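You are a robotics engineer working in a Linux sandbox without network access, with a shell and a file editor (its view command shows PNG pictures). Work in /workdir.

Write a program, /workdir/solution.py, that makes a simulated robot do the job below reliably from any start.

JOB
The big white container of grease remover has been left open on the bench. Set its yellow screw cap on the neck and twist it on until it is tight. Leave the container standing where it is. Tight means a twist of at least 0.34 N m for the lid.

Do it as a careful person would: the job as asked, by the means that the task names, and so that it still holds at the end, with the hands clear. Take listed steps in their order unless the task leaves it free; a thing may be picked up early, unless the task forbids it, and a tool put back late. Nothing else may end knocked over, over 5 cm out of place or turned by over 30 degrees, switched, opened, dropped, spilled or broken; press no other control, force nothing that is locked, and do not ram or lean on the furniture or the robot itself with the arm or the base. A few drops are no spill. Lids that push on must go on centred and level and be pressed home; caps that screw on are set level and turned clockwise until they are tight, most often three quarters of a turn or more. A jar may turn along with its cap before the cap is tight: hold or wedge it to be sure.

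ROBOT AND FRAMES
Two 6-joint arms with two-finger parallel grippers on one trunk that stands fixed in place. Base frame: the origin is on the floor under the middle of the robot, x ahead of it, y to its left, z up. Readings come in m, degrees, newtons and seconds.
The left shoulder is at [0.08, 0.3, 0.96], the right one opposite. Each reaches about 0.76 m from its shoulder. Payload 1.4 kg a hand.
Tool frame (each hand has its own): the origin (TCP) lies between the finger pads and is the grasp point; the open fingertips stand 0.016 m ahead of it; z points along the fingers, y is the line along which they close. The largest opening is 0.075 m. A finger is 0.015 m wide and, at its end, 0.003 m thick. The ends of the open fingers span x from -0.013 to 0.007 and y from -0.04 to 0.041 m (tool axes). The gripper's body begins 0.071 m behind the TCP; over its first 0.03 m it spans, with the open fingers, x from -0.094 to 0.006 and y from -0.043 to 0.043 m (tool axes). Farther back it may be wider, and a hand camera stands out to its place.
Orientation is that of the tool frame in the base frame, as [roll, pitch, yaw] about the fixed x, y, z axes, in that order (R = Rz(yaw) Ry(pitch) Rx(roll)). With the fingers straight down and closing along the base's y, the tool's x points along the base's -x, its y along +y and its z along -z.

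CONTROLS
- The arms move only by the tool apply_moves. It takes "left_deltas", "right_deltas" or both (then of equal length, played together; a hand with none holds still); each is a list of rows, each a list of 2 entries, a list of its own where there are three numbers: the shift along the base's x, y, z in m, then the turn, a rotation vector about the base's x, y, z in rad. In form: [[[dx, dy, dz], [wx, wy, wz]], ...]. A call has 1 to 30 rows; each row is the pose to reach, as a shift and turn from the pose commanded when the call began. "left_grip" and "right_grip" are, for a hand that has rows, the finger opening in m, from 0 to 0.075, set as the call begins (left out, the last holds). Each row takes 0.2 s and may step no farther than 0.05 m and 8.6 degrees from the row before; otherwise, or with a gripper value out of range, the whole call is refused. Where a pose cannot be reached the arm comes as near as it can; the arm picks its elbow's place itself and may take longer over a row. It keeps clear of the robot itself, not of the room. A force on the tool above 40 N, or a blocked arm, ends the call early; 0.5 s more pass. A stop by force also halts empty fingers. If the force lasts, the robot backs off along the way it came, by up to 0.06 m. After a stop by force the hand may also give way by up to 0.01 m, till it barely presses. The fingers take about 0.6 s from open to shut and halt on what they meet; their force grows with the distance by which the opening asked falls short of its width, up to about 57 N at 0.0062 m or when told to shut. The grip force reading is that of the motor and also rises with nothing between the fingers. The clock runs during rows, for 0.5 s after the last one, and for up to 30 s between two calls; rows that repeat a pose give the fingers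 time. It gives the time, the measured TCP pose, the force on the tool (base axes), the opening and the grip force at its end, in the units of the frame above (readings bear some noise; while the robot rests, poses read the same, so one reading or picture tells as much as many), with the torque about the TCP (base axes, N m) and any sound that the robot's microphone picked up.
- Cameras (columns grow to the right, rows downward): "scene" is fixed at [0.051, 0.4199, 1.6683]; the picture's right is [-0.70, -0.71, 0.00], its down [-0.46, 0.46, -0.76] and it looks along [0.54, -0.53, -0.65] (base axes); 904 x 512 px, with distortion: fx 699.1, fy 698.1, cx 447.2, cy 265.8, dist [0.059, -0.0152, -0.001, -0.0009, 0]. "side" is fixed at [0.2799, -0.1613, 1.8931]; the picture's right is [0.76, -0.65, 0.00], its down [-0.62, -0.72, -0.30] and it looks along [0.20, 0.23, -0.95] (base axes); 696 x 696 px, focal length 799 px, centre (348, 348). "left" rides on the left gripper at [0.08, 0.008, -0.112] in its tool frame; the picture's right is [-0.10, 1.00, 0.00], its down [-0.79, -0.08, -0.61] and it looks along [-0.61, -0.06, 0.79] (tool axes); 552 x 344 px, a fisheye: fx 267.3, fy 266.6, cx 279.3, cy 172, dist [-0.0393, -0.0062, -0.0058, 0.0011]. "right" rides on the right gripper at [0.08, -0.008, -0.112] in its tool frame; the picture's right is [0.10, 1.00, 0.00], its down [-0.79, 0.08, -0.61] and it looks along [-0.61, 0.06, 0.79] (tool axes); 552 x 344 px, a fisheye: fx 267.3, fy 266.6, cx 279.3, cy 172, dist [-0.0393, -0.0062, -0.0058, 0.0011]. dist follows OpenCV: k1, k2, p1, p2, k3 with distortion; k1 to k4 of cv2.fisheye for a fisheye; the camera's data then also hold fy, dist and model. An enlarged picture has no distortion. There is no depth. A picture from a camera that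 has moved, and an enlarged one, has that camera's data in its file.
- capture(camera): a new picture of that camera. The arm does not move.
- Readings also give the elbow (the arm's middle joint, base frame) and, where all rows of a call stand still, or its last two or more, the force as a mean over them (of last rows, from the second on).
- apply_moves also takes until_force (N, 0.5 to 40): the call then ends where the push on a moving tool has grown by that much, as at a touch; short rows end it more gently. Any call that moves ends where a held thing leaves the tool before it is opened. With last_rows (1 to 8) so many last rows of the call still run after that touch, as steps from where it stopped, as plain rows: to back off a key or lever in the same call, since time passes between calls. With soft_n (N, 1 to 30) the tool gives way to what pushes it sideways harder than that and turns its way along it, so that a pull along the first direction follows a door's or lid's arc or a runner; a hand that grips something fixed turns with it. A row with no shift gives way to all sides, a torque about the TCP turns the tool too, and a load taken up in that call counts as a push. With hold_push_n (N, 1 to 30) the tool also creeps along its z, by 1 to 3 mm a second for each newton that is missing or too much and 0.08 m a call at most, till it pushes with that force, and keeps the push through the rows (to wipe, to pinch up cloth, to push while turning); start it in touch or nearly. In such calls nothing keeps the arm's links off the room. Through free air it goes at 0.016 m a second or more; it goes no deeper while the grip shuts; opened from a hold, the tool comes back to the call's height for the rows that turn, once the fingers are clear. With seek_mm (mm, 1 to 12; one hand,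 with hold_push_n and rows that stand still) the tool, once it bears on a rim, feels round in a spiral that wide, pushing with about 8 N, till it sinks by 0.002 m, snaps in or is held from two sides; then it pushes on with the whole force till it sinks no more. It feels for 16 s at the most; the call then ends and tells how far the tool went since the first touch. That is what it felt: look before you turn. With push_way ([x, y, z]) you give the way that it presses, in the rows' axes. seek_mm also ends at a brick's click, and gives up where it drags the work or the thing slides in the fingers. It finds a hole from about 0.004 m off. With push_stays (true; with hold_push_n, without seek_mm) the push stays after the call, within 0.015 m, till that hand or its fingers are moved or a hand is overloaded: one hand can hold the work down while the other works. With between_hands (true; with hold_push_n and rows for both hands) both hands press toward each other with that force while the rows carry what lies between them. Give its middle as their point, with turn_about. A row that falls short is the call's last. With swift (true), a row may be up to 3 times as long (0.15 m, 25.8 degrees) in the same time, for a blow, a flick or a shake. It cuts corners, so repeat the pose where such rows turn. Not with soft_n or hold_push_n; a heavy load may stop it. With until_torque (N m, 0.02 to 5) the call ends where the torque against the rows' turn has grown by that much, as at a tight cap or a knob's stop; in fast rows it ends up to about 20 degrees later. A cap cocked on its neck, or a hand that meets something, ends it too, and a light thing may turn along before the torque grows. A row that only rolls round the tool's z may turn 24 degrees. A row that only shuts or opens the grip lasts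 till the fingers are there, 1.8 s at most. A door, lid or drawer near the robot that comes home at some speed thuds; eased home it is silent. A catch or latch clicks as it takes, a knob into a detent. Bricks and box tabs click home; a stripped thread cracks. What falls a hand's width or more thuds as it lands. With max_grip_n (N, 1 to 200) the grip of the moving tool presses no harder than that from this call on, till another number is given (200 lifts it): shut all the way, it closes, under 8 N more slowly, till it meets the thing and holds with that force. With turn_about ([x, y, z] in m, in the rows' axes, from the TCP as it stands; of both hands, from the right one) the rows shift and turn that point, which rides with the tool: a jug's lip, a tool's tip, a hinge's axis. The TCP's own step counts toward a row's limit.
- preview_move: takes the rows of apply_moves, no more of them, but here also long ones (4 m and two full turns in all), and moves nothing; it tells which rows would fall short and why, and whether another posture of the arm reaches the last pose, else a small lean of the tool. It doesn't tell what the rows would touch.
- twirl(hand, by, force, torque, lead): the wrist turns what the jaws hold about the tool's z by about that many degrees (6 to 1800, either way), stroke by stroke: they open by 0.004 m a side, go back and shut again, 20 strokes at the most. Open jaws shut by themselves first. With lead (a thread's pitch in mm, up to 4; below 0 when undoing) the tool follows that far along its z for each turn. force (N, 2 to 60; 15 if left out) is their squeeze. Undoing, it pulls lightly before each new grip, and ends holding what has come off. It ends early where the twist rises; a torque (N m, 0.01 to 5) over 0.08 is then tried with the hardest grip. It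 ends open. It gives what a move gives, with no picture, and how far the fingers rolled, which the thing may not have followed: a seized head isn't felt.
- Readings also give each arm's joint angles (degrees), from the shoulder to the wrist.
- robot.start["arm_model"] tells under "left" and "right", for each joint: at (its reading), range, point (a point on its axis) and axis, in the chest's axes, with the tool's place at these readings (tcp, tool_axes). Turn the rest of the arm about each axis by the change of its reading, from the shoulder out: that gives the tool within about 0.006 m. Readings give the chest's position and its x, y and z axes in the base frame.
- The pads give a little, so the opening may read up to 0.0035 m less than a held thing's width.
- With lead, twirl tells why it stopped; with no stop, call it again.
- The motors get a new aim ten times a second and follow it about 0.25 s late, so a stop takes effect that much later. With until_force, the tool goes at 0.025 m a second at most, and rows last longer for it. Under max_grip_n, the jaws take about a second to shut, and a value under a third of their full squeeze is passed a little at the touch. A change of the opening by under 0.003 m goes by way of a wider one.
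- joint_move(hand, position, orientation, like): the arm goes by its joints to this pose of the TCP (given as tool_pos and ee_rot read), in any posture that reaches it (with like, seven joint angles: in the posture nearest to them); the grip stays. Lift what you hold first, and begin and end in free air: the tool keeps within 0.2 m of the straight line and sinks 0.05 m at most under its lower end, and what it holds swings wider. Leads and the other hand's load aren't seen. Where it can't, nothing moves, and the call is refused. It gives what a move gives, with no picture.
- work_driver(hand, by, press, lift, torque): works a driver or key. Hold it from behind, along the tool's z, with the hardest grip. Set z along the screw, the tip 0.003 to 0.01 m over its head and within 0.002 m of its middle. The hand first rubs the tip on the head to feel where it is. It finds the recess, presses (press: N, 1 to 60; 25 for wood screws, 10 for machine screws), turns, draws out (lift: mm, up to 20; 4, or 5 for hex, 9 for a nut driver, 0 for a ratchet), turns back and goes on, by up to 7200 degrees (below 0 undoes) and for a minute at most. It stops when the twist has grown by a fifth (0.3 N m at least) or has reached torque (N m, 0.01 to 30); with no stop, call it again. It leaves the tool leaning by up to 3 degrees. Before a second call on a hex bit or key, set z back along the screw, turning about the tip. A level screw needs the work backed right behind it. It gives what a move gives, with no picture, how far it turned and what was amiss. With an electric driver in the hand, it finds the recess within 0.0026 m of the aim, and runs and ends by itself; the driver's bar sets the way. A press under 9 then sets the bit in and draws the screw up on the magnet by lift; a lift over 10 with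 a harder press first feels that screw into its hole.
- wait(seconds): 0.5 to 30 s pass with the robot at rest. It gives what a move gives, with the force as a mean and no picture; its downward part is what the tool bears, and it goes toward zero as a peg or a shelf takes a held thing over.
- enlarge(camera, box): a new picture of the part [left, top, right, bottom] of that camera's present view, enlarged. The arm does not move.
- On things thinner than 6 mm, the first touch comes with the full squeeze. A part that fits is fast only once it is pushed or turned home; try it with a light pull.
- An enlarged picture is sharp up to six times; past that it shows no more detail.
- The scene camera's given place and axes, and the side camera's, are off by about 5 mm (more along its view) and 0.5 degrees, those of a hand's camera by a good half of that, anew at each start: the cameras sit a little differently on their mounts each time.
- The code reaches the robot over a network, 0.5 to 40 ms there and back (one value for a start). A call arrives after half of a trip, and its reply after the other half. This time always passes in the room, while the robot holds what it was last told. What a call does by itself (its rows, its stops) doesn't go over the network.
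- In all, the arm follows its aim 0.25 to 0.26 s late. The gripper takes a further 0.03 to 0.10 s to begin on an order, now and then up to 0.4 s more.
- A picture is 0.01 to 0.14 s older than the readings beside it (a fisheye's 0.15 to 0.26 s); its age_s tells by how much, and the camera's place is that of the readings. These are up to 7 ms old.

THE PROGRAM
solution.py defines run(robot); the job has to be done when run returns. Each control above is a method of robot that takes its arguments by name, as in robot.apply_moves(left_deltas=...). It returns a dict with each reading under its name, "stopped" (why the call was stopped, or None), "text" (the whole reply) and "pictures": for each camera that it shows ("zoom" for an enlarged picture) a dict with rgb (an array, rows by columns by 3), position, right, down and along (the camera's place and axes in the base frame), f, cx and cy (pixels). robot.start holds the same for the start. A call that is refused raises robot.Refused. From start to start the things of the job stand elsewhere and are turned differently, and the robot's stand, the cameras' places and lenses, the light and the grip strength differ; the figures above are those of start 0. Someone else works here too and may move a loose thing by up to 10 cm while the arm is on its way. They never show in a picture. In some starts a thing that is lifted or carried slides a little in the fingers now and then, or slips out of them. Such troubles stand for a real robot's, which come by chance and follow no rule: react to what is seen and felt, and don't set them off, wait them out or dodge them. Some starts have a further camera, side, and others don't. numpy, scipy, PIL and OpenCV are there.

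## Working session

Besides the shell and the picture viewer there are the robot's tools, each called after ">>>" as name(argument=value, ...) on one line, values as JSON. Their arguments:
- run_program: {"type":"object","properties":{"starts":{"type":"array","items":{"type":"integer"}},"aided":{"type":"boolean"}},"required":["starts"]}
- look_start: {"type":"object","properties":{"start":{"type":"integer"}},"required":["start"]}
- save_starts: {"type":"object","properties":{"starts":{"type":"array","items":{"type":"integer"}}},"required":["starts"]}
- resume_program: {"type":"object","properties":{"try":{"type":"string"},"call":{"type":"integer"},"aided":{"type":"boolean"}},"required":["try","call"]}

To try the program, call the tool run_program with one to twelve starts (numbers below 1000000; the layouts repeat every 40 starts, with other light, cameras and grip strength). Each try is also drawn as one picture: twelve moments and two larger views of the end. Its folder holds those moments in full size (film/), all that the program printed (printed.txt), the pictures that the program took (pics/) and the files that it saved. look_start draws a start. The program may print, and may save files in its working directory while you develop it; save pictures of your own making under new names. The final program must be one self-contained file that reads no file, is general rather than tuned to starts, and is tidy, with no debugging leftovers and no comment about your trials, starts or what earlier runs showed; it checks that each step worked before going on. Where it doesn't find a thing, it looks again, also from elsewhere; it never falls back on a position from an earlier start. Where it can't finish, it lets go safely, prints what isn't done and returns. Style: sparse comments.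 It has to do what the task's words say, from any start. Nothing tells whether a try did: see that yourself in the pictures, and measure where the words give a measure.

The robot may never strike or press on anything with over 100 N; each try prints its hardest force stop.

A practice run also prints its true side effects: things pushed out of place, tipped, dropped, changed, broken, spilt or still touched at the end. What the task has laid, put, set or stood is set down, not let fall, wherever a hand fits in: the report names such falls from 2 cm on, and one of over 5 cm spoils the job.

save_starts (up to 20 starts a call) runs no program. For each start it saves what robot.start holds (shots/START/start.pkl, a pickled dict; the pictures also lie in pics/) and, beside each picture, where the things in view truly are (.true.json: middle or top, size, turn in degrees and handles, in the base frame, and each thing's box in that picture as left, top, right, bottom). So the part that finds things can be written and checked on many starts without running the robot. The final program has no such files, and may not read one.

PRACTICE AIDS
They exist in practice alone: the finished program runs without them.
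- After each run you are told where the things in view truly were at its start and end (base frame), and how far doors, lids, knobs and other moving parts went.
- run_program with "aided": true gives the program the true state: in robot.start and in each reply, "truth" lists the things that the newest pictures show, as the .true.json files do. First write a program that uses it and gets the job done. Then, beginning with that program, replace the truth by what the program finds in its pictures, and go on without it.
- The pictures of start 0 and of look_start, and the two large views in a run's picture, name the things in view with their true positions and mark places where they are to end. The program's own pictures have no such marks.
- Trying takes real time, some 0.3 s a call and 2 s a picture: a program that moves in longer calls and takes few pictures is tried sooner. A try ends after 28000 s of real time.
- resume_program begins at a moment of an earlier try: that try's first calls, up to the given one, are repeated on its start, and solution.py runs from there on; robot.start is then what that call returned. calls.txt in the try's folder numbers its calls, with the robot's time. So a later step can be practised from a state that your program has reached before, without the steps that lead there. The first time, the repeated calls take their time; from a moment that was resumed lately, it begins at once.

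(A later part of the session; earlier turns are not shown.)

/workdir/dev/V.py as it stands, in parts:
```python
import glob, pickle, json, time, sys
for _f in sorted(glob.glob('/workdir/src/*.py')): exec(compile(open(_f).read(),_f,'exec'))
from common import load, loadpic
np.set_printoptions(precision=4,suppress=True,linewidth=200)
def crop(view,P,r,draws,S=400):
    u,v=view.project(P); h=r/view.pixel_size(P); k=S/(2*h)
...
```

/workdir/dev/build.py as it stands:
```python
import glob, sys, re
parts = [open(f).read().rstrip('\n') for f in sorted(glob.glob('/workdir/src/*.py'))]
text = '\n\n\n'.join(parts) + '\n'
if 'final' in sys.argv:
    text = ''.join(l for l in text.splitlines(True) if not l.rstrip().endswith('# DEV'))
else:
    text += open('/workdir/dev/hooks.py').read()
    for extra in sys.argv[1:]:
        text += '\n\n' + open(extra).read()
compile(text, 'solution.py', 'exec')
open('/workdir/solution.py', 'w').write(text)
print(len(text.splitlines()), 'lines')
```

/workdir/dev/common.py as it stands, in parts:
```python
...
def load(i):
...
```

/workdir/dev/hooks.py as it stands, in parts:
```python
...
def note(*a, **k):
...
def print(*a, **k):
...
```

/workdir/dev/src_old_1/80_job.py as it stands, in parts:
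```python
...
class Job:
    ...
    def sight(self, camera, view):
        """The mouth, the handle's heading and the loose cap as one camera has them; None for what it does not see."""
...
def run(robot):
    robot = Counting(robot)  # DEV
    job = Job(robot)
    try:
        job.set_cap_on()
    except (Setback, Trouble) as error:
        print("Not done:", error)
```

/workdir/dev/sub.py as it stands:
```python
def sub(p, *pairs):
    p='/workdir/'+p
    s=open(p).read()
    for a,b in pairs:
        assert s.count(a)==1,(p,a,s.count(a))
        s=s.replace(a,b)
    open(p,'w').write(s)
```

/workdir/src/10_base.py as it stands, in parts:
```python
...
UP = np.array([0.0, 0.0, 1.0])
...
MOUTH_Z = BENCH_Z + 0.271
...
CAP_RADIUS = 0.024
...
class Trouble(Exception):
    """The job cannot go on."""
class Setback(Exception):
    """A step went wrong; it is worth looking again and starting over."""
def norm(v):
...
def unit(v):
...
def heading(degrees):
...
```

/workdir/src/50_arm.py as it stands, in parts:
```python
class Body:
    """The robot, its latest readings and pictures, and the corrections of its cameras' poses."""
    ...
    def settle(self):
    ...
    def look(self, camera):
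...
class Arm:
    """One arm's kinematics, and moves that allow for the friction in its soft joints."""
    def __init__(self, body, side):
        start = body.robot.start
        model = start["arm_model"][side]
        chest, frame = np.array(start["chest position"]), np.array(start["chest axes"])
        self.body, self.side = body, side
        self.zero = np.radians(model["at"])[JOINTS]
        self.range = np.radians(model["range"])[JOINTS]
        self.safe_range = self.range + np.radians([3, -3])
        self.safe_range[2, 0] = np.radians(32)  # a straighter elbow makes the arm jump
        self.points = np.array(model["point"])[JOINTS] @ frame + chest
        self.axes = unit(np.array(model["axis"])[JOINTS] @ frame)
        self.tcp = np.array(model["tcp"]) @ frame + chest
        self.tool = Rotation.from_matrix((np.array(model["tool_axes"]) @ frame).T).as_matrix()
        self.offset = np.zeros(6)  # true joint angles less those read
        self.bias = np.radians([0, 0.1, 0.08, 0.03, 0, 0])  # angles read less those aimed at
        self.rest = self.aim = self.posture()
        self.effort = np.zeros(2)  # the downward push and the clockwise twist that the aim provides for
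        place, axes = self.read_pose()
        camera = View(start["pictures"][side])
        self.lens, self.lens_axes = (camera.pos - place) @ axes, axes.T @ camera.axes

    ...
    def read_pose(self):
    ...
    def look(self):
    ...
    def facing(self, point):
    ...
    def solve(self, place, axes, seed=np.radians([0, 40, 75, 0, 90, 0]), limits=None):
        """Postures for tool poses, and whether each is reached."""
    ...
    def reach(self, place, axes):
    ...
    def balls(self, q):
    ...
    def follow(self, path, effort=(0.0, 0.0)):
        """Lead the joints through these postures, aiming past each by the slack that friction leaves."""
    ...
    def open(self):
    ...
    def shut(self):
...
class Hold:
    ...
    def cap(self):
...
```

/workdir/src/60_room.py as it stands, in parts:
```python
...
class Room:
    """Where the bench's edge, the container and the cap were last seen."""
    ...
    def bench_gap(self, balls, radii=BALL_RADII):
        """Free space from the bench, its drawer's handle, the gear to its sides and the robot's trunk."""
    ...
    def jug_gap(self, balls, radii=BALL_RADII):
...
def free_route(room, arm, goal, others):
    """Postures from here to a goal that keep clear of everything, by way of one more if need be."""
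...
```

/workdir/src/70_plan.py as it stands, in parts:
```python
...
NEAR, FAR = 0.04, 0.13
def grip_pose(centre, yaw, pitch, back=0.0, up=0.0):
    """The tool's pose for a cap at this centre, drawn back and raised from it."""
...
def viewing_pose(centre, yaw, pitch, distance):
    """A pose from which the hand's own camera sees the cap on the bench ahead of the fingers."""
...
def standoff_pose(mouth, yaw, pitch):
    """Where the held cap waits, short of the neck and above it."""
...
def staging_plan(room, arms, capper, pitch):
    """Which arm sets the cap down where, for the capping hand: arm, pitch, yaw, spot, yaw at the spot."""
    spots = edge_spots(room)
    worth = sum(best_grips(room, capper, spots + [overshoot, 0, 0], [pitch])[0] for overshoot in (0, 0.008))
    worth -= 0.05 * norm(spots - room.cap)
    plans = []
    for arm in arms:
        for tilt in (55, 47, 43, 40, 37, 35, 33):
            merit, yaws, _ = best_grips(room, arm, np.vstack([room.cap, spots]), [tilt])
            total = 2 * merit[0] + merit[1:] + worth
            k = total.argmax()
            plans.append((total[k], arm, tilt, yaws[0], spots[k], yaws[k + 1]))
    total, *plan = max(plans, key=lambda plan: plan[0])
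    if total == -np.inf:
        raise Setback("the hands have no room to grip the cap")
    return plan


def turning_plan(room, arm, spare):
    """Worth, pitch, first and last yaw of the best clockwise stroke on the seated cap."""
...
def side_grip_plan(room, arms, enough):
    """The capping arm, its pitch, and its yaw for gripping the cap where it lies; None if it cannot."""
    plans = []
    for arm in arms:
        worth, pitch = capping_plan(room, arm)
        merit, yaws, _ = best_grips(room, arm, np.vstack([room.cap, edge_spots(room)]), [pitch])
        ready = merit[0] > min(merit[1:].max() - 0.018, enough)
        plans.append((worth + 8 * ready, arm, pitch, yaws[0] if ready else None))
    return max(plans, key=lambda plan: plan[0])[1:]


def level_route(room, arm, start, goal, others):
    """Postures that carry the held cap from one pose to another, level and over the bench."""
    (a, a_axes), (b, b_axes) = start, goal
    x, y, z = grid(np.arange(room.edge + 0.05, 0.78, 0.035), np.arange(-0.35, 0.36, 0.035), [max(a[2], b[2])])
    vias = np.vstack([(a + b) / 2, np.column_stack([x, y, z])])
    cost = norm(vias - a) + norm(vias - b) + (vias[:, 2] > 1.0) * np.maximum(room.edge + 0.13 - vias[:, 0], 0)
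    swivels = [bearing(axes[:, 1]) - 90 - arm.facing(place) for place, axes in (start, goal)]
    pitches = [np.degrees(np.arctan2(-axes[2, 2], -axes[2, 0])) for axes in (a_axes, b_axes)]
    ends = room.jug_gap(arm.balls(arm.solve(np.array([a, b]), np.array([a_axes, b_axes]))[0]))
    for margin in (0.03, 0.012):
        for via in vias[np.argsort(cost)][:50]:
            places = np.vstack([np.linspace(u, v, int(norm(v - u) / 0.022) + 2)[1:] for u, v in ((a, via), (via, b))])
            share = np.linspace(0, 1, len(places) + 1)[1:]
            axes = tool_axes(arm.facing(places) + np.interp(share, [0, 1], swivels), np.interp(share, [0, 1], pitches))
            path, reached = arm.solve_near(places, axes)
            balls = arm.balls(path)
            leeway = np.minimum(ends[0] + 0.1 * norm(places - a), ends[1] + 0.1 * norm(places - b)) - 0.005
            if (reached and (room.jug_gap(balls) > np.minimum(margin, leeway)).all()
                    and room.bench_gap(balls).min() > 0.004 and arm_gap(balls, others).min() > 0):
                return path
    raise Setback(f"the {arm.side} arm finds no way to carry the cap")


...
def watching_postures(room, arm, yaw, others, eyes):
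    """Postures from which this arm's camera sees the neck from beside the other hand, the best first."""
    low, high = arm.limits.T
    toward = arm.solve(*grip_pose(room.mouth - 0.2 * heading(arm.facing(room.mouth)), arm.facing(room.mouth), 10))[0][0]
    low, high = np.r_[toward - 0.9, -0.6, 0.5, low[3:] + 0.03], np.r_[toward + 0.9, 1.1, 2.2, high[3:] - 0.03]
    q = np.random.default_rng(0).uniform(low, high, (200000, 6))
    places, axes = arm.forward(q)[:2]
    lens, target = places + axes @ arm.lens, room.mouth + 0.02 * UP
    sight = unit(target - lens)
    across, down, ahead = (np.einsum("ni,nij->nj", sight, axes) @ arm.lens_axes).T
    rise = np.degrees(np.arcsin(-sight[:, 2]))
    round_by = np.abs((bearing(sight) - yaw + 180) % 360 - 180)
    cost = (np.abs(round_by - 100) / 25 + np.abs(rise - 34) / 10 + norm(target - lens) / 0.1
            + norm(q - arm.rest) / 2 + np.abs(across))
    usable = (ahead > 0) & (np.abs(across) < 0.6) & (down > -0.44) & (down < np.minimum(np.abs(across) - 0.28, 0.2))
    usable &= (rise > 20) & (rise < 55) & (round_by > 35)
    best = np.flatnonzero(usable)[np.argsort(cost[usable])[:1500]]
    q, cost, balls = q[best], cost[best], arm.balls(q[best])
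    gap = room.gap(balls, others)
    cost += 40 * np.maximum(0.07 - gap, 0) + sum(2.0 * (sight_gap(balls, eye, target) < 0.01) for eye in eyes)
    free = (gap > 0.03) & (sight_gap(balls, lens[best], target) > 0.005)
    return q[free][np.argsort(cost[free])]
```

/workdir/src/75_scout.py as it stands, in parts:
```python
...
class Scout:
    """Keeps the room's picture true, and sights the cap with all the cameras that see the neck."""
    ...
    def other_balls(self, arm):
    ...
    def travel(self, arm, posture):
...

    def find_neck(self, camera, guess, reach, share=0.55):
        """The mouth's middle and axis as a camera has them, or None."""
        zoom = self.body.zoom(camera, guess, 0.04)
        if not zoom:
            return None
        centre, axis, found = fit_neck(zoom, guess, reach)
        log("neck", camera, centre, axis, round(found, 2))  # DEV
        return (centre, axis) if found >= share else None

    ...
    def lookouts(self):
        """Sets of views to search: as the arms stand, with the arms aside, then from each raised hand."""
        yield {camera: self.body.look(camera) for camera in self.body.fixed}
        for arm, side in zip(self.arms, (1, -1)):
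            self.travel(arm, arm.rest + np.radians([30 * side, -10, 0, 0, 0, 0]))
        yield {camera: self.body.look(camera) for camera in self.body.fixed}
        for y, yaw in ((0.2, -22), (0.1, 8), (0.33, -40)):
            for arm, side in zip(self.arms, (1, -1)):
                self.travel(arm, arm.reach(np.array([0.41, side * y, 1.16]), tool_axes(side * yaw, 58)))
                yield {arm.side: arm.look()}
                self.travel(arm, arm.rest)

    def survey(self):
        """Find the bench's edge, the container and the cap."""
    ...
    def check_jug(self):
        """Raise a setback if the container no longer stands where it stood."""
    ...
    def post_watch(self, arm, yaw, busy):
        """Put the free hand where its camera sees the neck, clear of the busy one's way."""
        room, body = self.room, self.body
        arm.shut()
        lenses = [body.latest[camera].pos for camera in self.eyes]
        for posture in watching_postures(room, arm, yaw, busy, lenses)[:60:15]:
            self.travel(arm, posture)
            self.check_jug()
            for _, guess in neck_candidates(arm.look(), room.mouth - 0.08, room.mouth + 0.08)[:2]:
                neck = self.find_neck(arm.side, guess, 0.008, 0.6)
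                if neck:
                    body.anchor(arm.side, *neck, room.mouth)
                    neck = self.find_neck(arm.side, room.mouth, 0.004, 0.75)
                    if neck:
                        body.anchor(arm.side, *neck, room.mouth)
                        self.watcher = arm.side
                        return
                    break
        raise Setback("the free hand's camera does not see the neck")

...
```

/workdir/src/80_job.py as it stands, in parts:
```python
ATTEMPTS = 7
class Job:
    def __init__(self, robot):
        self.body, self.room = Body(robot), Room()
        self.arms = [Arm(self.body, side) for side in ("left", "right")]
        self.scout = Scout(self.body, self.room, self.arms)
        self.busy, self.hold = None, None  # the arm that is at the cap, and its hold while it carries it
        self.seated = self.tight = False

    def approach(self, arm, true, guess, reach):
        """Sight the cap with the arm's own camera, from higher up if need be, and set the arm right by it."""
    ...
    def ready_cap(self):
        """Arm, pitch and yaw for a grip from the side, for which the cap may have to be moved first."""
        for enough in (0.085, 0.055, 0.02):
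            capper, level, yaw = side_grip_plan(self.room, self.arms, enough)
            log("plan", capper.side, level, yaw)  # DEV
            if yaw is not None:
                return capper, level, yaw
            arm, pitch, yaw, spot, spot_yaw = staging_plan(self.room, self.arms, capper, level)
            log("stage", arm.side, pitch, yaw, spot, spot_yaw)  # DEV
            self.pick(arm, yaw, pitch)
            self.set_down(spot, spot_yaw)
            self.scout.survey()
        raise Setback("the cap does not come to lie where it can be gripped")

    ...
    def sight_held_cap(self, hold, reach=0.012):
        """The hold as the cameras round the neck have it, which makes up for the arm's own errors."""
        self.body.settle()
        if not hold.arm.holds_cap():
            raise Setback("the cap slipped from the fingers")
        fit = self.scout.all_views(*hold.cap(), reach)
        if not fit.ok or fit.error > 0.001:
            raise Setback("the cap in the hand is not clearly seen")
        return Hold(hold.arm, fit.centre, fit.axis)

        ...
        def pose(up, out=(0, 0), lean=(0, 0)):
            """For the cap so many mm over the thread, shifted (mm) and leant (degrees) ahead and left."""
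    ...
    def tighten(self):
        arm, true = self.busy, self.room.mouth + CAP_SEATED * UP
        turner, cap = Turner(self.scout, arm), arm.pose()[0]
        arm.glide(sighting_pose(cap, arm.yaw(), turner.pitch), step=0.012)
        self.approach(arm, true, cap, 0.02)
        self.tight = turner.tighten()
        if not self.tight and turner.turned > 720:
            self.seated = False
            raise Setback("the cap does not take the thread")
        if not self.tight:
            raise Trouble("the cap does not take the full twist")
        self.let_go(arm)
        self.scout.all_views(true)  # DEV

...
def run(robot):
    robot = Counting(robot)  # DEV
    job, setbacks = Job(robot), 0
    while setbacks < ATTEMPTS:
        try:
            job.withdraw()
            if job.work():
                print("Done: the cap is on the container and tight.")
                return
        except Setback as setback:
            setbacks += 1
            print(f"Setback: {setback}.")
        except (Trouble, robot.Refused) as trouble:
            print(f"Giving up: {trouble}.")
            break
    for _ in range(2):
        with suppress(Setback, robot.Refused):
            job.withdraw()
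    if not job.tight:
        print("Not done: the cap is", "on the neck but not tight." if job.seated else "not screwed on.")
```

```bash
cd /workdir && python - <<'E'
import sys; sys.path.insert(0,'dev')
from sub import sub
sub('src/75_scout.py',
('''        for arm, side in zip(self.arms, (1, -1)):
            self.travel(arm, arm.rest + np.radians([30 * side, -10, 0, 0, 0, 0]))
        yield {camera: self.body.look(camera) for camera in self.body.fixed}
''','''        for inward in (-30, 25):
            for arm in self.arms:
                self.travel(arm, arm.rest + np.radians([inward, -10, 0, 0, 0, 0]))
            yield {camera: self.body.look(camera) for camera in self.body.fixed}
        self.rest_arms()
'''),
('''                self.travel(arm, arm.rest)

    def survey''','''                self.rest_arms()

    def survey'''),
('''    def find_neck(''','''    def rest_arms(self):
        for arm in self.arms:
            self.travel(arm, arm.rest)

    def find_neck('''),
('''  # DEV
                return
        raise Trouble(''','''  # DEV
                self.rest_arms()
                return
        raise Trouble('''))
sub('src/70_plan.py',
('''    usable = (ahead > 0)''','''    if eyes:  # lines of sight that cross well give the depth
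        lines = unit(target - np.array(eyes))
        crossing = np.maximum(norm(np.cross(sight[:, None], lines)).max(1), norm(np.cross(lines[0], lines[-1])))
        cost += 6 * np.maximum(0.6 - crossing, 0)
    usable = (ahead > 0)'''))
sub('src/80_job.py',('fit.error > 0.001','fit.error > 0.003'))
E
cat > dev/t27.py <<'E'
from V import *
from multiprocessing import Pool
log=lambda *a:None
class R: pass
Body.dev=lambda *a:None
def one(k):
    i=k%40; rng=np.random.default_rng(k)
    s,T=load(i); r=R(); r.start=s; b=Body(r); A={k:Arm(b,k) for k in ('left','right')}; t=time.time()
    room=Room(); d=T.get('tool drawer'); room.edge=d['handles'][0][0]+.023 if d else .58; j=T['grease remover container']
    while 1:
        room.mouth=np.r_[j['centre'][:2],MOUTH_Z]; room.yaw=j['yaw']; room.cap=np.array(T['lid']['centre'])
        mv=heading(rng.uniform(0,360))*rng.uniform(.04,.1)
        if sys.argv[1]=='cap': room.cap+=mv
        else: room.mouth+=mv
        if room.cap[0]>room.edge+.035 and room.mouth[0]>room.edge+.08 and room.jug_gap(room.cap[None,None]+.01*UP,CAP_RADIUS)[0]>.015: break
    o=f'{k} {i:2d} edge {room.edge:.2f} cap{room.cap[:2].round(3)} jug{room.mouth[:2].round(3)} gap {room.jug_gap(room.cap[None,None]+.01*UP,CAP_RADIUS)[0]:.3f}'
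    try:
        a,ph,y=side_grip_plan(room,list(A.values()),.085)
        w,tp,f,l=turning_plan(room,a,.003)
        if f-l<12: raise Setback('noturn')
        if y is None:
            aa,tilt,y0,spot,y1=staging_plan(room,A.values(),a,ph); oo=A['left' if aa.side=='right' else 'right']
            free_route(room,aa,aa.reach(*viewing_pose(room.cap,y0,tilt,FAR)),oo.balls(oo.rest))
            level_route(room,aa,grip_pose(room.cap,y0,tilt,up=.03),grip_pose(spot,y1,tilt,up=.03),oo.balls(oo.rest))
            room.cap=spot+[.003,-.003,0]; a,ph,y=side_grip_plan(room,list(A.values()),.055)
            if y is None: raise Setback('restage')
        other=A['left' if a.side=='right' else 'right']
        path=level_route(room,a,grip_pose(room.cap,y,ph,up=.11),standoff_pose(room.mouth,a.facing(room.mouth),ph),other.balls(other.rest))
        stroke = a.solve(*grip_pose(room.mouth, a.facing(room.mouth) + np.array([-30, 0, 30]), ph))[0]
        busy=a.balls(np.vstack([path[::3],stroke,a.solve(*viewing_pose(room.cap,y,ph,FAR))[0]]))
        W=watching_postures(room,other,a.facing(room.mouth),busy,[s['pictures'][c]['position'] for c in ('scene',)]); 
        free_route(room,other,W[0],a.balls(a.rest))
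        free_route(room,a,a.reach(*viewing_pose(room.cap,y,ph,FAR)),other.balls(W[0]))
    except (Setback,IndexError,TypeError) as e: return o+' '+str(e)
if __name__=='__main__':
    R_=Pool(2).map(one,range(int(sys.argv[2]))); print(sum(map(bool,R_)),'of',len(R_)); print('\n'.join(filter(None,R_)))
E
export OMP_NUM_THREADS=1; time python dev/t27.py cap 160; python dev/t27.py jug 80
```

```text
Still running in the background as job /tmp/bash_jobs.1000/46e3d28428cf (pid 9280).
```

```bash
cat /tmp/bash_jobs.1000/46e3d28428cf/stdout; ps aux | grep t27 | head -4
```

```text
agent     9549  0.0  0.0   4320  2652 ?        S    05:52   0:00 grep t27
```

```bash
cd /workdir && kill -- -$(cat /tmp/bash_jobs.1000/46e3d28428cf/pid); sed -i 's/room.mouth\[0\]>room.edge+.08/room.mouth[0]>room.edge+.05/' dev/t27.py; export OMP_NUM_THREADS=1; time timeout 500 python dev/t27.py cap 160
```

```text
10 of 160
29 29 edge 0.58 cap[ 0.793 -0.118] jug[0.663 0.078] gap 0.106 the hands have no room to grip the cap
34 34 edge 0.58 cap[ 0.772 -0.089] jug[0.654 0.1  ] gap 0.094 the hands have no room to grip the cap
88  8 edge 0.48 cap[ 0.722 -0.011] jug[0.601 0.138] gap 0.075 the hands have no room to grip the cap
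91 11 edge 0.53 cap[0.61 0.15] jug[0.586 0.285] gap 0.021 the hands have no room to grip the cap
98 18 edge 0.53 cap[ 0.75  -0.122] jug[0.751 0.104] gap 0.097 the hands have no room to grip the cap
100 20 edge 0.53 cap[ 0.766 -0.205] jug[0.718 0.082] gap 0.162 the hands have no room to grip the cap
126  6 edge 0.48 cap[ 0.757 -0.086] jug[0.64  0.129] gap 0.116 the hands have no room to grip the cap
141 21 edge 0.53 cap[ 0.621 -0.395] jug[ 0.649 -0.037] gap 0.231 the right arm finds no way to carry the cap
149 29 edge 0.58 cap[ 0.774 -0.113] jug[0.663 0.078] gap 0.092 the hands have no room to grip the cap
150 30 edge 0.53 cap[0.726 0.013] jug[0.623 0.248] gap 0.128 the hands have no room to grip the cap
real	2m57.947s
user	5m9.849s
sys	0m13.616s
```

```bash
cd /workdir && python - <<'E'
import sys; sys.path.insert(0,'dev')
from sub import sub
sub('src/70_plan.py',
('''    ends = room.jug_gap(arm.balls(arm.solve(np.array([a, b]), np.array([a_axes, b_axes]))[0]))
''','''    end_balls = arm.balls(arm.solve(np.array([a, b]), np.array([a_axes, b_axes]))[0])
    ends, bench_margin = room.jug_gap(end_balls), min(0.004, room.bench_gap(end_balls).min() - 0.003)
'''),
('room.bench_gap(balls).min() > 0.004','room.bench_gap(balls).min() > bench_margin'))
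E
export OMP_NUM_THREADS=1; time timeout 500 python dev/t27.py jug 120
```

```text
15 of 120
4  4 edge 0.53 cap[ 0.667 -0.09 ] jug[0.81  0.095] gap 0.105 noturn
5  5 edge 0.53 cap[0.63  0.033] jug[0.784 0.019] gap 0.065 noturn
28 28 edge 0.58 cap[ 0.68  -0.075] jug[0.799 0.002] gap 0.018 noturn
45  5 edge 0.53 cap[0.63  0.033] jug[0.762 0.014] gap 0.048 noturn
48  8 edge 0.48 cap[ 0.7  -0.09] jug[0.543 0.187] gap 0.189 the left arm finds no free way
49  9 edge 0.53 cap[ 0.63  -0.243] jug[0.581 0.007] gap 0.126 the left arm finds no free way
82  2 edge 0.58 cap[ 0.619 -0.14 ] jug[0.786 0.094] gap 0.158 noturn
85  5 edge 0.53 cap[0.63  0.033] jug[0.82  0.121] gap 0.080 noturn
87  7 edge 0.48 cap[ 0.58 -0.18] jug[ 0.562 -0.059] gap 0.036 the right arm finds no way to carry the cap
98 18 edge 0.53 cap[ 0.665 -0.09 ] jug[0.836 0.072] gap 0.107 noturn
99 19 edge 0.58 cap[ 0.68  -0.213] jug[ 0.634 -0.021] gap 0.109 the hands have no room to grip the cap
100 20 edge 0.53 cap[ 0.727 -0.14 ] jug[0.757 0.017] gap 0.046 noturn
101 21 edge 0.53 cap[ 0.63  -0.296] jug[ 0.707 -0.058] gap 0.121 the right arm finds no way to carry the cap
108 28 edge 0.58 cap[ 0.68  -0.075] jug[0.791 0.016] gap 0.020 noturn
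118 38 edge 0.53 cap[ 0.63  -0.093] jug[0.828 0.112] gap 0.156 noturn
real	2m40.562s
user	5m0.079s
sys	0m11.783s
```

```bash
cd /workdir && python - <<'E' > dev/t28.py
s=open('/workdir/dev/t27.py').read()
s=s.replace("except (Setback,IndexError,TypeError) as e: return o+' '+str(e)","""except (Setback,IndexError,TypeError) as e:
        import traceback; tb=e.__traceback__; L=locals(); print(o,e,'line',open(__file__).read().split('\\n')[tb.tb_lineno-1].strip()[:90],{k:L.get(k) for k in ('y0','tilt','spot','y1','y','ph')},a.side)
        F=tb.tb_next.tb_frame.f_locals; print('   ',{k:F.get(k) for k in ('ends','swivels','a','b','bench_margin')})
        for x in A.values(): print('   rest gap',x.side,room.jug_gap(x.balls(x.rest)))""")
s=s[:s.index("if __name__")]+"for k in map(int,sys.argv[2:]): one(k)\n"
print(s)
E
python dev/t28.py jug 48 49 87 101 99
```

```text
48  8 edge 0.48 cap[ 0.7  -0.09] jug[0.543 0.187] gap 0.189 the left arm finds no free way line free_route(room,a,a.reach(*viewing_pose(room.cap,y,ph,FAR)),other.balls(W[0])) {'y0': np.float64(18.179465932570327), 'tilt': 40, 'spot': array([ 0.531, -0.03 ,  0.811]), 'y1': np.float64(29.836481186149054), 'y': np.float64(-27.067381616569833), 'ph': np.int64(8)} left
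    {'ends': array([0.0024, 0.0385]), 'swivels': None, 'a': None, 'b': None, 'bench_margin': None}
   rest gap left 0.002363638443174172
   rest gap right 0.3391307214079316
49  9 edge 0.53 cap[ 0.63  -0.243] jug[0.581 0.007] gap 0.126 the left arm finds no free way line free_route(room,a,a.reach(*viewing_pose(room.cap,y,ph,FAR)),other.balls(W[0])) {'y0': np.float64(5.701634295069871), 'tilt': 55, 'spot': array([ 0.581, -0.18 ,  0.811]), 'y1': np.float64(12.962479610715318), 'y': np.float64(-10.67985113377948), 'ph': np.int64(8)} left
    {'ends': array([0.0974, 0.0122]), 'swivels': None, 'a': None, 'b': None, 'bench_margin': None}
   rest gap left 0.15742527865540346
   rest gap right 0.17275241243041323
87  7 edge 0.48 cap[ 0.58 -0.18] jug[ 0.562 -0.059] gap 0.036 the right arm finds no way to carry the cap line level_route(room,aa,grip_pose(room.cap,y0,tilt,up=.03),grip_pose(spot,y1,tilt,up=.03),oo.b {'y0': np.float64(60.99703138079421), 'tilt': 43, 'spot': array([0.531, 0.09 , 0.811]), 'y1': np.float64(7.6315990166803545), 'y': None, 'ph': np.int64(8)} left
    {'ends': array([0.0234, 0.0433]), 'swivels': [np.float64(48.32080776403968), np.float64(-32.19973762951371)], 'a': array([ 0.5781, -0.1835,  0.846 ]), 'b': array([0.527 , 0.0895, 0.846 ]), 'bench_margin': 0.004}
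   rest gap left 0.22061223786278308
   rest gap right 0.10537071572330024
101 21 edge 0.53 cap[ 0.63  -0.296] jug[ 0.707 -0.058] gap 0.121 the right arm finds no way to carry the cap line level_route(room,aa,grip_pose(room.cap,y0,tilt,up=.03),grip_pose(spot,y1,tilt,up=.03),oo.b {'y0': np.float64(0.4223199647684845), 'tilt': 47, 'spot': array([0.581, 0.03 , 0.811]), 'y1': np.float64(32.375701788793805), 'y': None, 'ph': np.int64(2)} right
    {'ends': array([0.1015, 0.0413]), 'swivels': [np.float64(7.716050021144838e-15), np.float64(7.105427357601002e-15)], 'a': array([ 0.626, -0.296,  0.846]), 'b': array([0.5776, 0.0279, 0.846 ]), 'bench_margin': 0.004}
   rest gap left 0.27521001560126546
   rest gap right 0.17966471850789806
99 19 edge 0.58 cap[ 0.68  -0.213] jug[ 0.634 -0.021] gap 0.109 the hands have no room to grip the cap line aa,tilt,y0,spot,y1=staging_plan(room,A.values(),a,ph); oo=A['left' if aa.side=='right' els {'y0': None, 'tilt': None, 'spot': None, 'y1': None, 'y': None, 'ph': np.int64(8)} left
    {'ends': None, 'swivels': None, 'a': None, 'b': None, 'bench_margin': None}
   rest gap left 0.2041541600216859
   rest gap right 0.17024013405860533
```

```bash
cd /workdir && python - <<'E'
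import sys; sys.path.insert(0,'dev')
from sub import sub
sub('src/70_plan.py',
('''    worth -= 0.05 * norm(spots - room.cap)
''','''    behind_jug = room.jug_gap(np.linspace(room.cap, spots, 12, axis=1), CAP_RADIUS) < 0.005
    worth -= 0.05 * norm(spots - room.cap) + 0.2 * behind_jug
'''),
('plans.append((worth + 8 * ready, arm,','plans.append((worth + 8 * ready - 10 * arm.setbacks, arm,'))
sub('src/50_arm.py',
('''        place, axes = self.read_pose()
        camera =''','''        self.setbacks = 0
        place, axes = self.read_pose()
        camera ='''))
sub('src/75_scout.py',
('''        for posture in watching_postures(room, arm, yaw, busy, lenses)[:60:15]:
            self.travel(arm, posture)
            self.check_jug()
''','''        postures = watching_postures(room, arm, yaw, busy, lenses)
        for posture in np.roll(postures, -20 * self.other(arm).setbacks, 0)[:60:15]:
            self.travel(arm, posture)
            self.check_jug()
'''))
sub('src/80_job.py',
('''        self.seated = self.tight = False

    def approach''','''        self.capper, self.seated, self.tight = self.arms[0], False, False

    def approach'''),
('''        """Arm, pitch and yaw for a grip from the side, for which the cap may have to be moved first."""''',
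'''        """Choose the capping arm, and its pitch and yaw for a side grip; the cap may have to be moved first."""'''),
('''            capper, level, yaw = side_grip_plan(self.room, self.arms, enough)
            log("plan", capper.side, level, yaw)  # DEV
            if yaw is not None:
                return capper, level, yaw
            arm, pitch, yaw, spot, spot_yaw = staging_plan(self.room, self.arms, capper, level)''',
'''            self.capper, level, yaw = side_grip_plan(self.room, self.arms, enough)
            log("plan", self.capper.side, level, yaw)  # DEV
            if yaw is not None:
                return self.capper, level, yaw
            arm, pitch, yaw, spot, spot_yaw = staging_plan(self.room, self.arms, self.capper, level)'''),
('''    job, setbacks = Job(robot), 0
    while setbacks < ATTEMPTS:''','''    job = Job(robot)
    while sum(arm.setbacks for arm in job.arms) < ATTEMPTS:'''),
('            setbacks += 1\n','            job.capper.setbacks += 1\n'))
E
cat > dev/f_fault.py <<'E'
FAULT = {}
_jinit, _carry, _survey, _pick = Job.__init__, Job.carry, Scout.survey, Job.pick
def jinit(self, robot):
    _jinit(self, robot)
    t = [t for t in robot.start["truth"] if t["name"].startswith("grease")][0]
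    FAULT["kind"] = PLAN.get(round(t["centre"][0], 3), "none")
    note("FAULT", FAULT["kind"])
def carry(self, goal):
    arm, kind = self.hold.arm, FAULT["kind"]
    high = goal[0][2] > 1.0
    if kind.startswith("drop") and (kind[4] == "H") == high:
        FAULT["kind"] = "none"
        path = level_route(self.room, arm, arm.pose(), goal, self.scout.other_balls(arm))
        arm.follow(path[:max(1, int(len(path) * float(kind[5:])))])
        arm.open(); self.body.still = False; self.body.settle(); arm.shut()
        raise Setback("INJECTED drop")
    _carry(self, goal)
def survey(self):
    _survey(self)
    kind, room = FAULT["kind"], self.room
    if kind.startswith("cap") or kind.startswith("jug"):
        if kind[3] == "2":
            FAULT["kind"] = kind[:3] + "1" + kind[4:]
            return
        FAULT["kind"] = "none"
        d = heading(float(kind[5:])) * 0.06
        if kind.startswith("cap"):
            room.cap = room.cap + d
            self.caps = {k: v + d for k, v in self.caps.items()}
        else:
            room.mouth = room.mouth + d
Job.__init__, Job.carry, Scout.survey = jinit, carry, survey
E
cat > dev/plan1.py <<'E'
PLAN = {0.601: "dropL0.5", 0.672: "dropH0.1", 0.695: "dropH0.3", 0.702: "dropH0.6", 0.744: "dropH1.0", 0.64: "dropH0.8", 0.641: "dropH1.0",
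        0.63: "cap1_-90", 0.586: "cap2_-90", 0.656: "jug1_90", 0.59: "jug2_90", 0.611: "cap1_-60"}
E
python - <<'E'
import sys; sys.path.insert(0,'/workdir/dev')
from common import load
print({i:load(i)[1]['grease remover container']['centre'][0] for i in range(15)})
E
python dev/build.py dev/f_fault.py dev/plan1.py
```

```text
{0: 0.601, 1: 0.672, 2: 0.695, 3: 0.702, 4: 0.744, 5: 0.754, 6: 0.64, 7: 0.641, 8: 0.601, 9: 0.63, 10: 0.695, 11: 0.586, 12: 0.656, 13: 0.59, 14: 0.611}
1766 lines
```

```bash
cd /workdir && ls && wc -l src/*.py && cat dev/f_fault.py dev/plan1.py && cat dev/build.py dev/hooks.py
```

```text
dev
pics
runs
shots
solution.py
src
start0
   95 src/10_base.py
  113 src/20_view.py
   81 src/30_neck.py
   67 src/35_jug.py
  140 src/40_cap.py
  302 src/50_arm.py
   77 src/60_room.py
  175 src/70_plan.py
  163 src/75_scout.py
  105 src/78_turn.py
  256 src/80_job.py
 1574 total
FAULT = {}
_jinit, _carry, _survey, _pick = Job.__init__, Job.carry, Scout.survey, Job.pick
def jinit(self, robot):
    _jinit(self, robot)
    t = [t for t in robot.start["truth"] if t["name"].startswith("grease")][0]
    FAULT["kind"] = PLAN.get(round(t["centre"][0], 3), "none")
    note("FAULT", FAULT["kind"])
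def carry(self, goal):
    arm, kind = self.hold.arm, FAULT["kind"]
    high = goal[0][2] > 1.0
    if kind.startswith("drop") and (kind[4] == "H") == high:
        FAULT["kind"] = "none"
        path = level_route(self.room, arm, arm.pose(), goal, self.scout.other_balls(arm))
        arm.follow(path[:max(1, int(len(path) * float(kind[5:])))])
        arm.open(); self.body.still = False; self.body.settle(); arm.shut()
        raise Setback("INJECTED drop")
    _carry(self, goal)
def survey(self):
    _survey(self)
    kind, room = FAULT["kind"], self.room
    if kind.startswith("cap") or kind.startswith("jug"):
        if kind[3] == "2":
            FAULT["kind"] = kind[:3] + "1" + kind[4:]
            return
        FAULT["kind"] = "none"
        d = heading(float(kind[5:])) * 0.06
        if kind.startswith("cap"):
            room.cap = room.cap + d
            self.caps = {k: v + d for k, v in self.caps.items()}
        else:
            room.mouth = room.mouth + d
Job.__init__, Job.carry, Scout.survey = jinit, carry, survey
PLAN = {0.601: "dropL0.5", 0.672: "dropH0.1", 0.695: "dropH0.3", 0.702: "dropH0.6", 0.744: "dropH1.0", 0.64: "dropH0.8", 0.641: "dropH1.0",
        0.63: "cap1_-90", 0.586: "cap2_-90", 0.656: "jug1_90", 0.59: "jug2_90", 0.611: "cap1_-60"}
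import glob, sys, re
parts = [open(f).read().rstrip('\n') for f in sorted(glob.glob('/workdir/src/*.py'))]
text = '\n\n\n'.join(parts) + '\n'
if 'final' in sys.argv:
    text = ''.join(l for l in text.splitlines(True) if not l.rstrip().endswith('# DEV'))
else:
    text += open('/workdir/dev/hooks.py').read()
    for extra in sys.argv[1:]:
        text += '\n\n' + open(extra).read()
compile(text, 'solution.py', 'exec')
open('/workdir/solution.py', 'w').write(text)
print(len(text.splitlines()), 'lines')


np.set_printoptions(precision=4, suppress=True, linewidth=220)
TRUTH = {}
CALLS = [0]


_print, _file = print, open("log.txt", "a")


def note(*a, **k):
    _print(*a, file=_file, flush=True)


def print(*a, **k):
    note(*a)
    _print(*a)


def log(*a):
    note("  >", *a)


def _take(reply):
    for t in reply.get("truth", []) or []:
        TRUTH[t["name"].split()[0]] = t


def _true():
    L, J = TRUTH.get("lid"), TRUTH.get("grease")
    if not L or not J:
        return ""
    d = np.array(L["centre"]) - np.r_[J["centre"][:2], MOUTH_Z]
    where = f"rel{np.round(d * 1e3).astype(int).tolist()}" if norm(d) < 0.1 else f"{L['centre']}"
    return f"lid {where} y{L['yaw']} t{L['tilt']} jug{J['centre'][:2]} y{J['yaw']} t{J['tilt']}".replace(", ", " ")


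def _ypr(R):
    return np.degrees([np.arctan2(-R[0, 1], R[1, 1]), np.arctan2(-R[2, 2], -R[2, 0]), np.arcsin(R[2, 1])]).round(1)


def _dev(self, arguments=None):
    o = self.readings
    _take(self.robot.start) if not TRUTH else None
    _take(o)
    if arguments is None:
        return
    h = "left" if "left_deltas" in arguments else "right"
    R = Rotation.from_euler("xyz", o[h + "_ee_rot"], degrees=True).as_matrix()
    note(f"t{o['time_s']:.0f} {h[0]} n{len(arguments[h + '_deltas'])} {np.array(o[h + '_tool_pos'])} {_ypr(R)} F{np.round(o[h + '_contact_force']).astype(int)} Mz{o[h + '_moment'][2]:.2f} w{o[h + '_grip_width'] * 1e3:.1f} {_true()}",
          o.get("stopped") or "", o.get("heard") or "", *[o[k] for k in o if "out of reach" in k], flush=True)


Body.dev = _dev


def log_own(job, arm, fit):
    p, R = arm.pose()
    yaw = _ypr(R)[0]
    F = np.column_stack([heading(yaw), heading(yaw + 90), UP])
    log("own", arm.side, fit.ok, round(fit.share, 2), fit.centre, "d", ((fit.centre - p) @ F * 1e3).round(1), "tilt", np.degrees(fit.axis @ F)[:2].round(1))


def log_held(job, fit, views, guess, axis):
    log("held", fit.ok, np.round(getattr(fit, "shares", 0), 2), ((fit.centre - job.room.mouth) * 1e3).round(1), "tilt", np.degrees(fit.axis)[:2].round(1),
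        round(angle_between(fit.axis, UP), 1), "err", round(fit.error * 1e3, 2), "surprise", ((fit.centre - guess) * 1e3).round(1), round(angle_between(axis, fit.axis), 1), _true())
    tiles = []
    for view in views:
        u, v = view.project(fit.centre)
        h = 0.05 / view.pixel_size(fit.centre)
        k = 300 / (2 * h)
        im = cv2.warpAffine(view.rgb, np.array([[k, 0, -k * (u - h)], [0, k, -k * (v - h)]]), (300, 300), flags=cv2.INTER_AREA)
        hull = view.project(fit.centre + CAP_PROFILE[:, None, :1] * circle(fit.axis, 64) + CAP_PROFILE[:, None, 1:] * fit.axis).reshape(-1, 2)
        for pts, col in ((cv2.convexHull(hull.astype(np.float32))[:, 0], (255, 0, 0)), (view.project(job.room.mouth + NECK_RADIUS * circle(UP, 40)), (0, 0, 255))):
            for q in (pts - [u - h, v - h]) * k:
                cv2.circle(im, (int(round(q[0])), int(round(q[1]))), 1, col, -1)
        tiles.append(im)
    CALLS[0] += 1
    if tiles:
        cv2.imwrite(f"held_{CALLS[0]:02d}.png", np.hstack(tiles)[:, :, ::-1])


import pickle


class Counting:
    def __init__(self, robot, count=0):
        self._robot, self.count = robot, count

    def __getattr__(self, name):
        thing = getattr(self._robot, name)
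        if name in ("apply_moves", "wait", "capture", "enlarge"):
            def call(**k):
                self.count += 1
                return thing(**k)
            return call
        return thing


def checkpoint(job, name, **extra):
    job.body.still = False
    job.body.settle()
    robot, readings = job.body.robot, job.body.readings
    for v in job.body.latest.values():
        v.edge_maps = {}
        vars(v).pop('colours', None), vars(v).pop('yellow', None)
    seen = {}

    def enc(o):
        if isinstance(o, (Job, Body, Room, Arm, Scout, Hold, View)):
            if id(o) not in seen:
                seen[id(o)] = None
                seen[id(o)] = (type(o).__name__, {k: enc(v) for k, v in vars(o).items() if k not in ("robot", "readings")})
            return ("@", id(o))
        if isinstance(o, list):
            return [enc(v) for v in o]
        if isinstance(o, dict):
            return {k: enc(v) for k, v in o.items()}
        return o
    root = enc(job)
    pickle.dump([root, seen, extra, robot.count, dict(TRUTH)], open(f"{name}.pkl", "wb"))
    log("checkpoint", name, "call", robot.count)


def restore(robot, path):
    root, seen, extra, count, truth = pickle.load(open(path, "rb"))
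    TRUTH.update(truth)
    made = {k: object.__new__(globals()[cls]) for k, (cls, _) in seen.items()}

    def dec(o):
        if isinstance(o, tuple) and len(o) == 2 and isinstance(o[0], str) and o[0] == "@":
            return made[o[1]]
        if isinstance(o, list):
            return [dec(v) for v in o]
        if isinstance(o, dict):
            return {k: dec(v) for k, v in o.items()}
        return o
    for k, (_, d) in seen.items():
        vars(made[k]).update(dec(d))
    job = dec(root)
    job.body.robot, job.body.readings = Counting(robot, count), robot.start
    return job, extra
```

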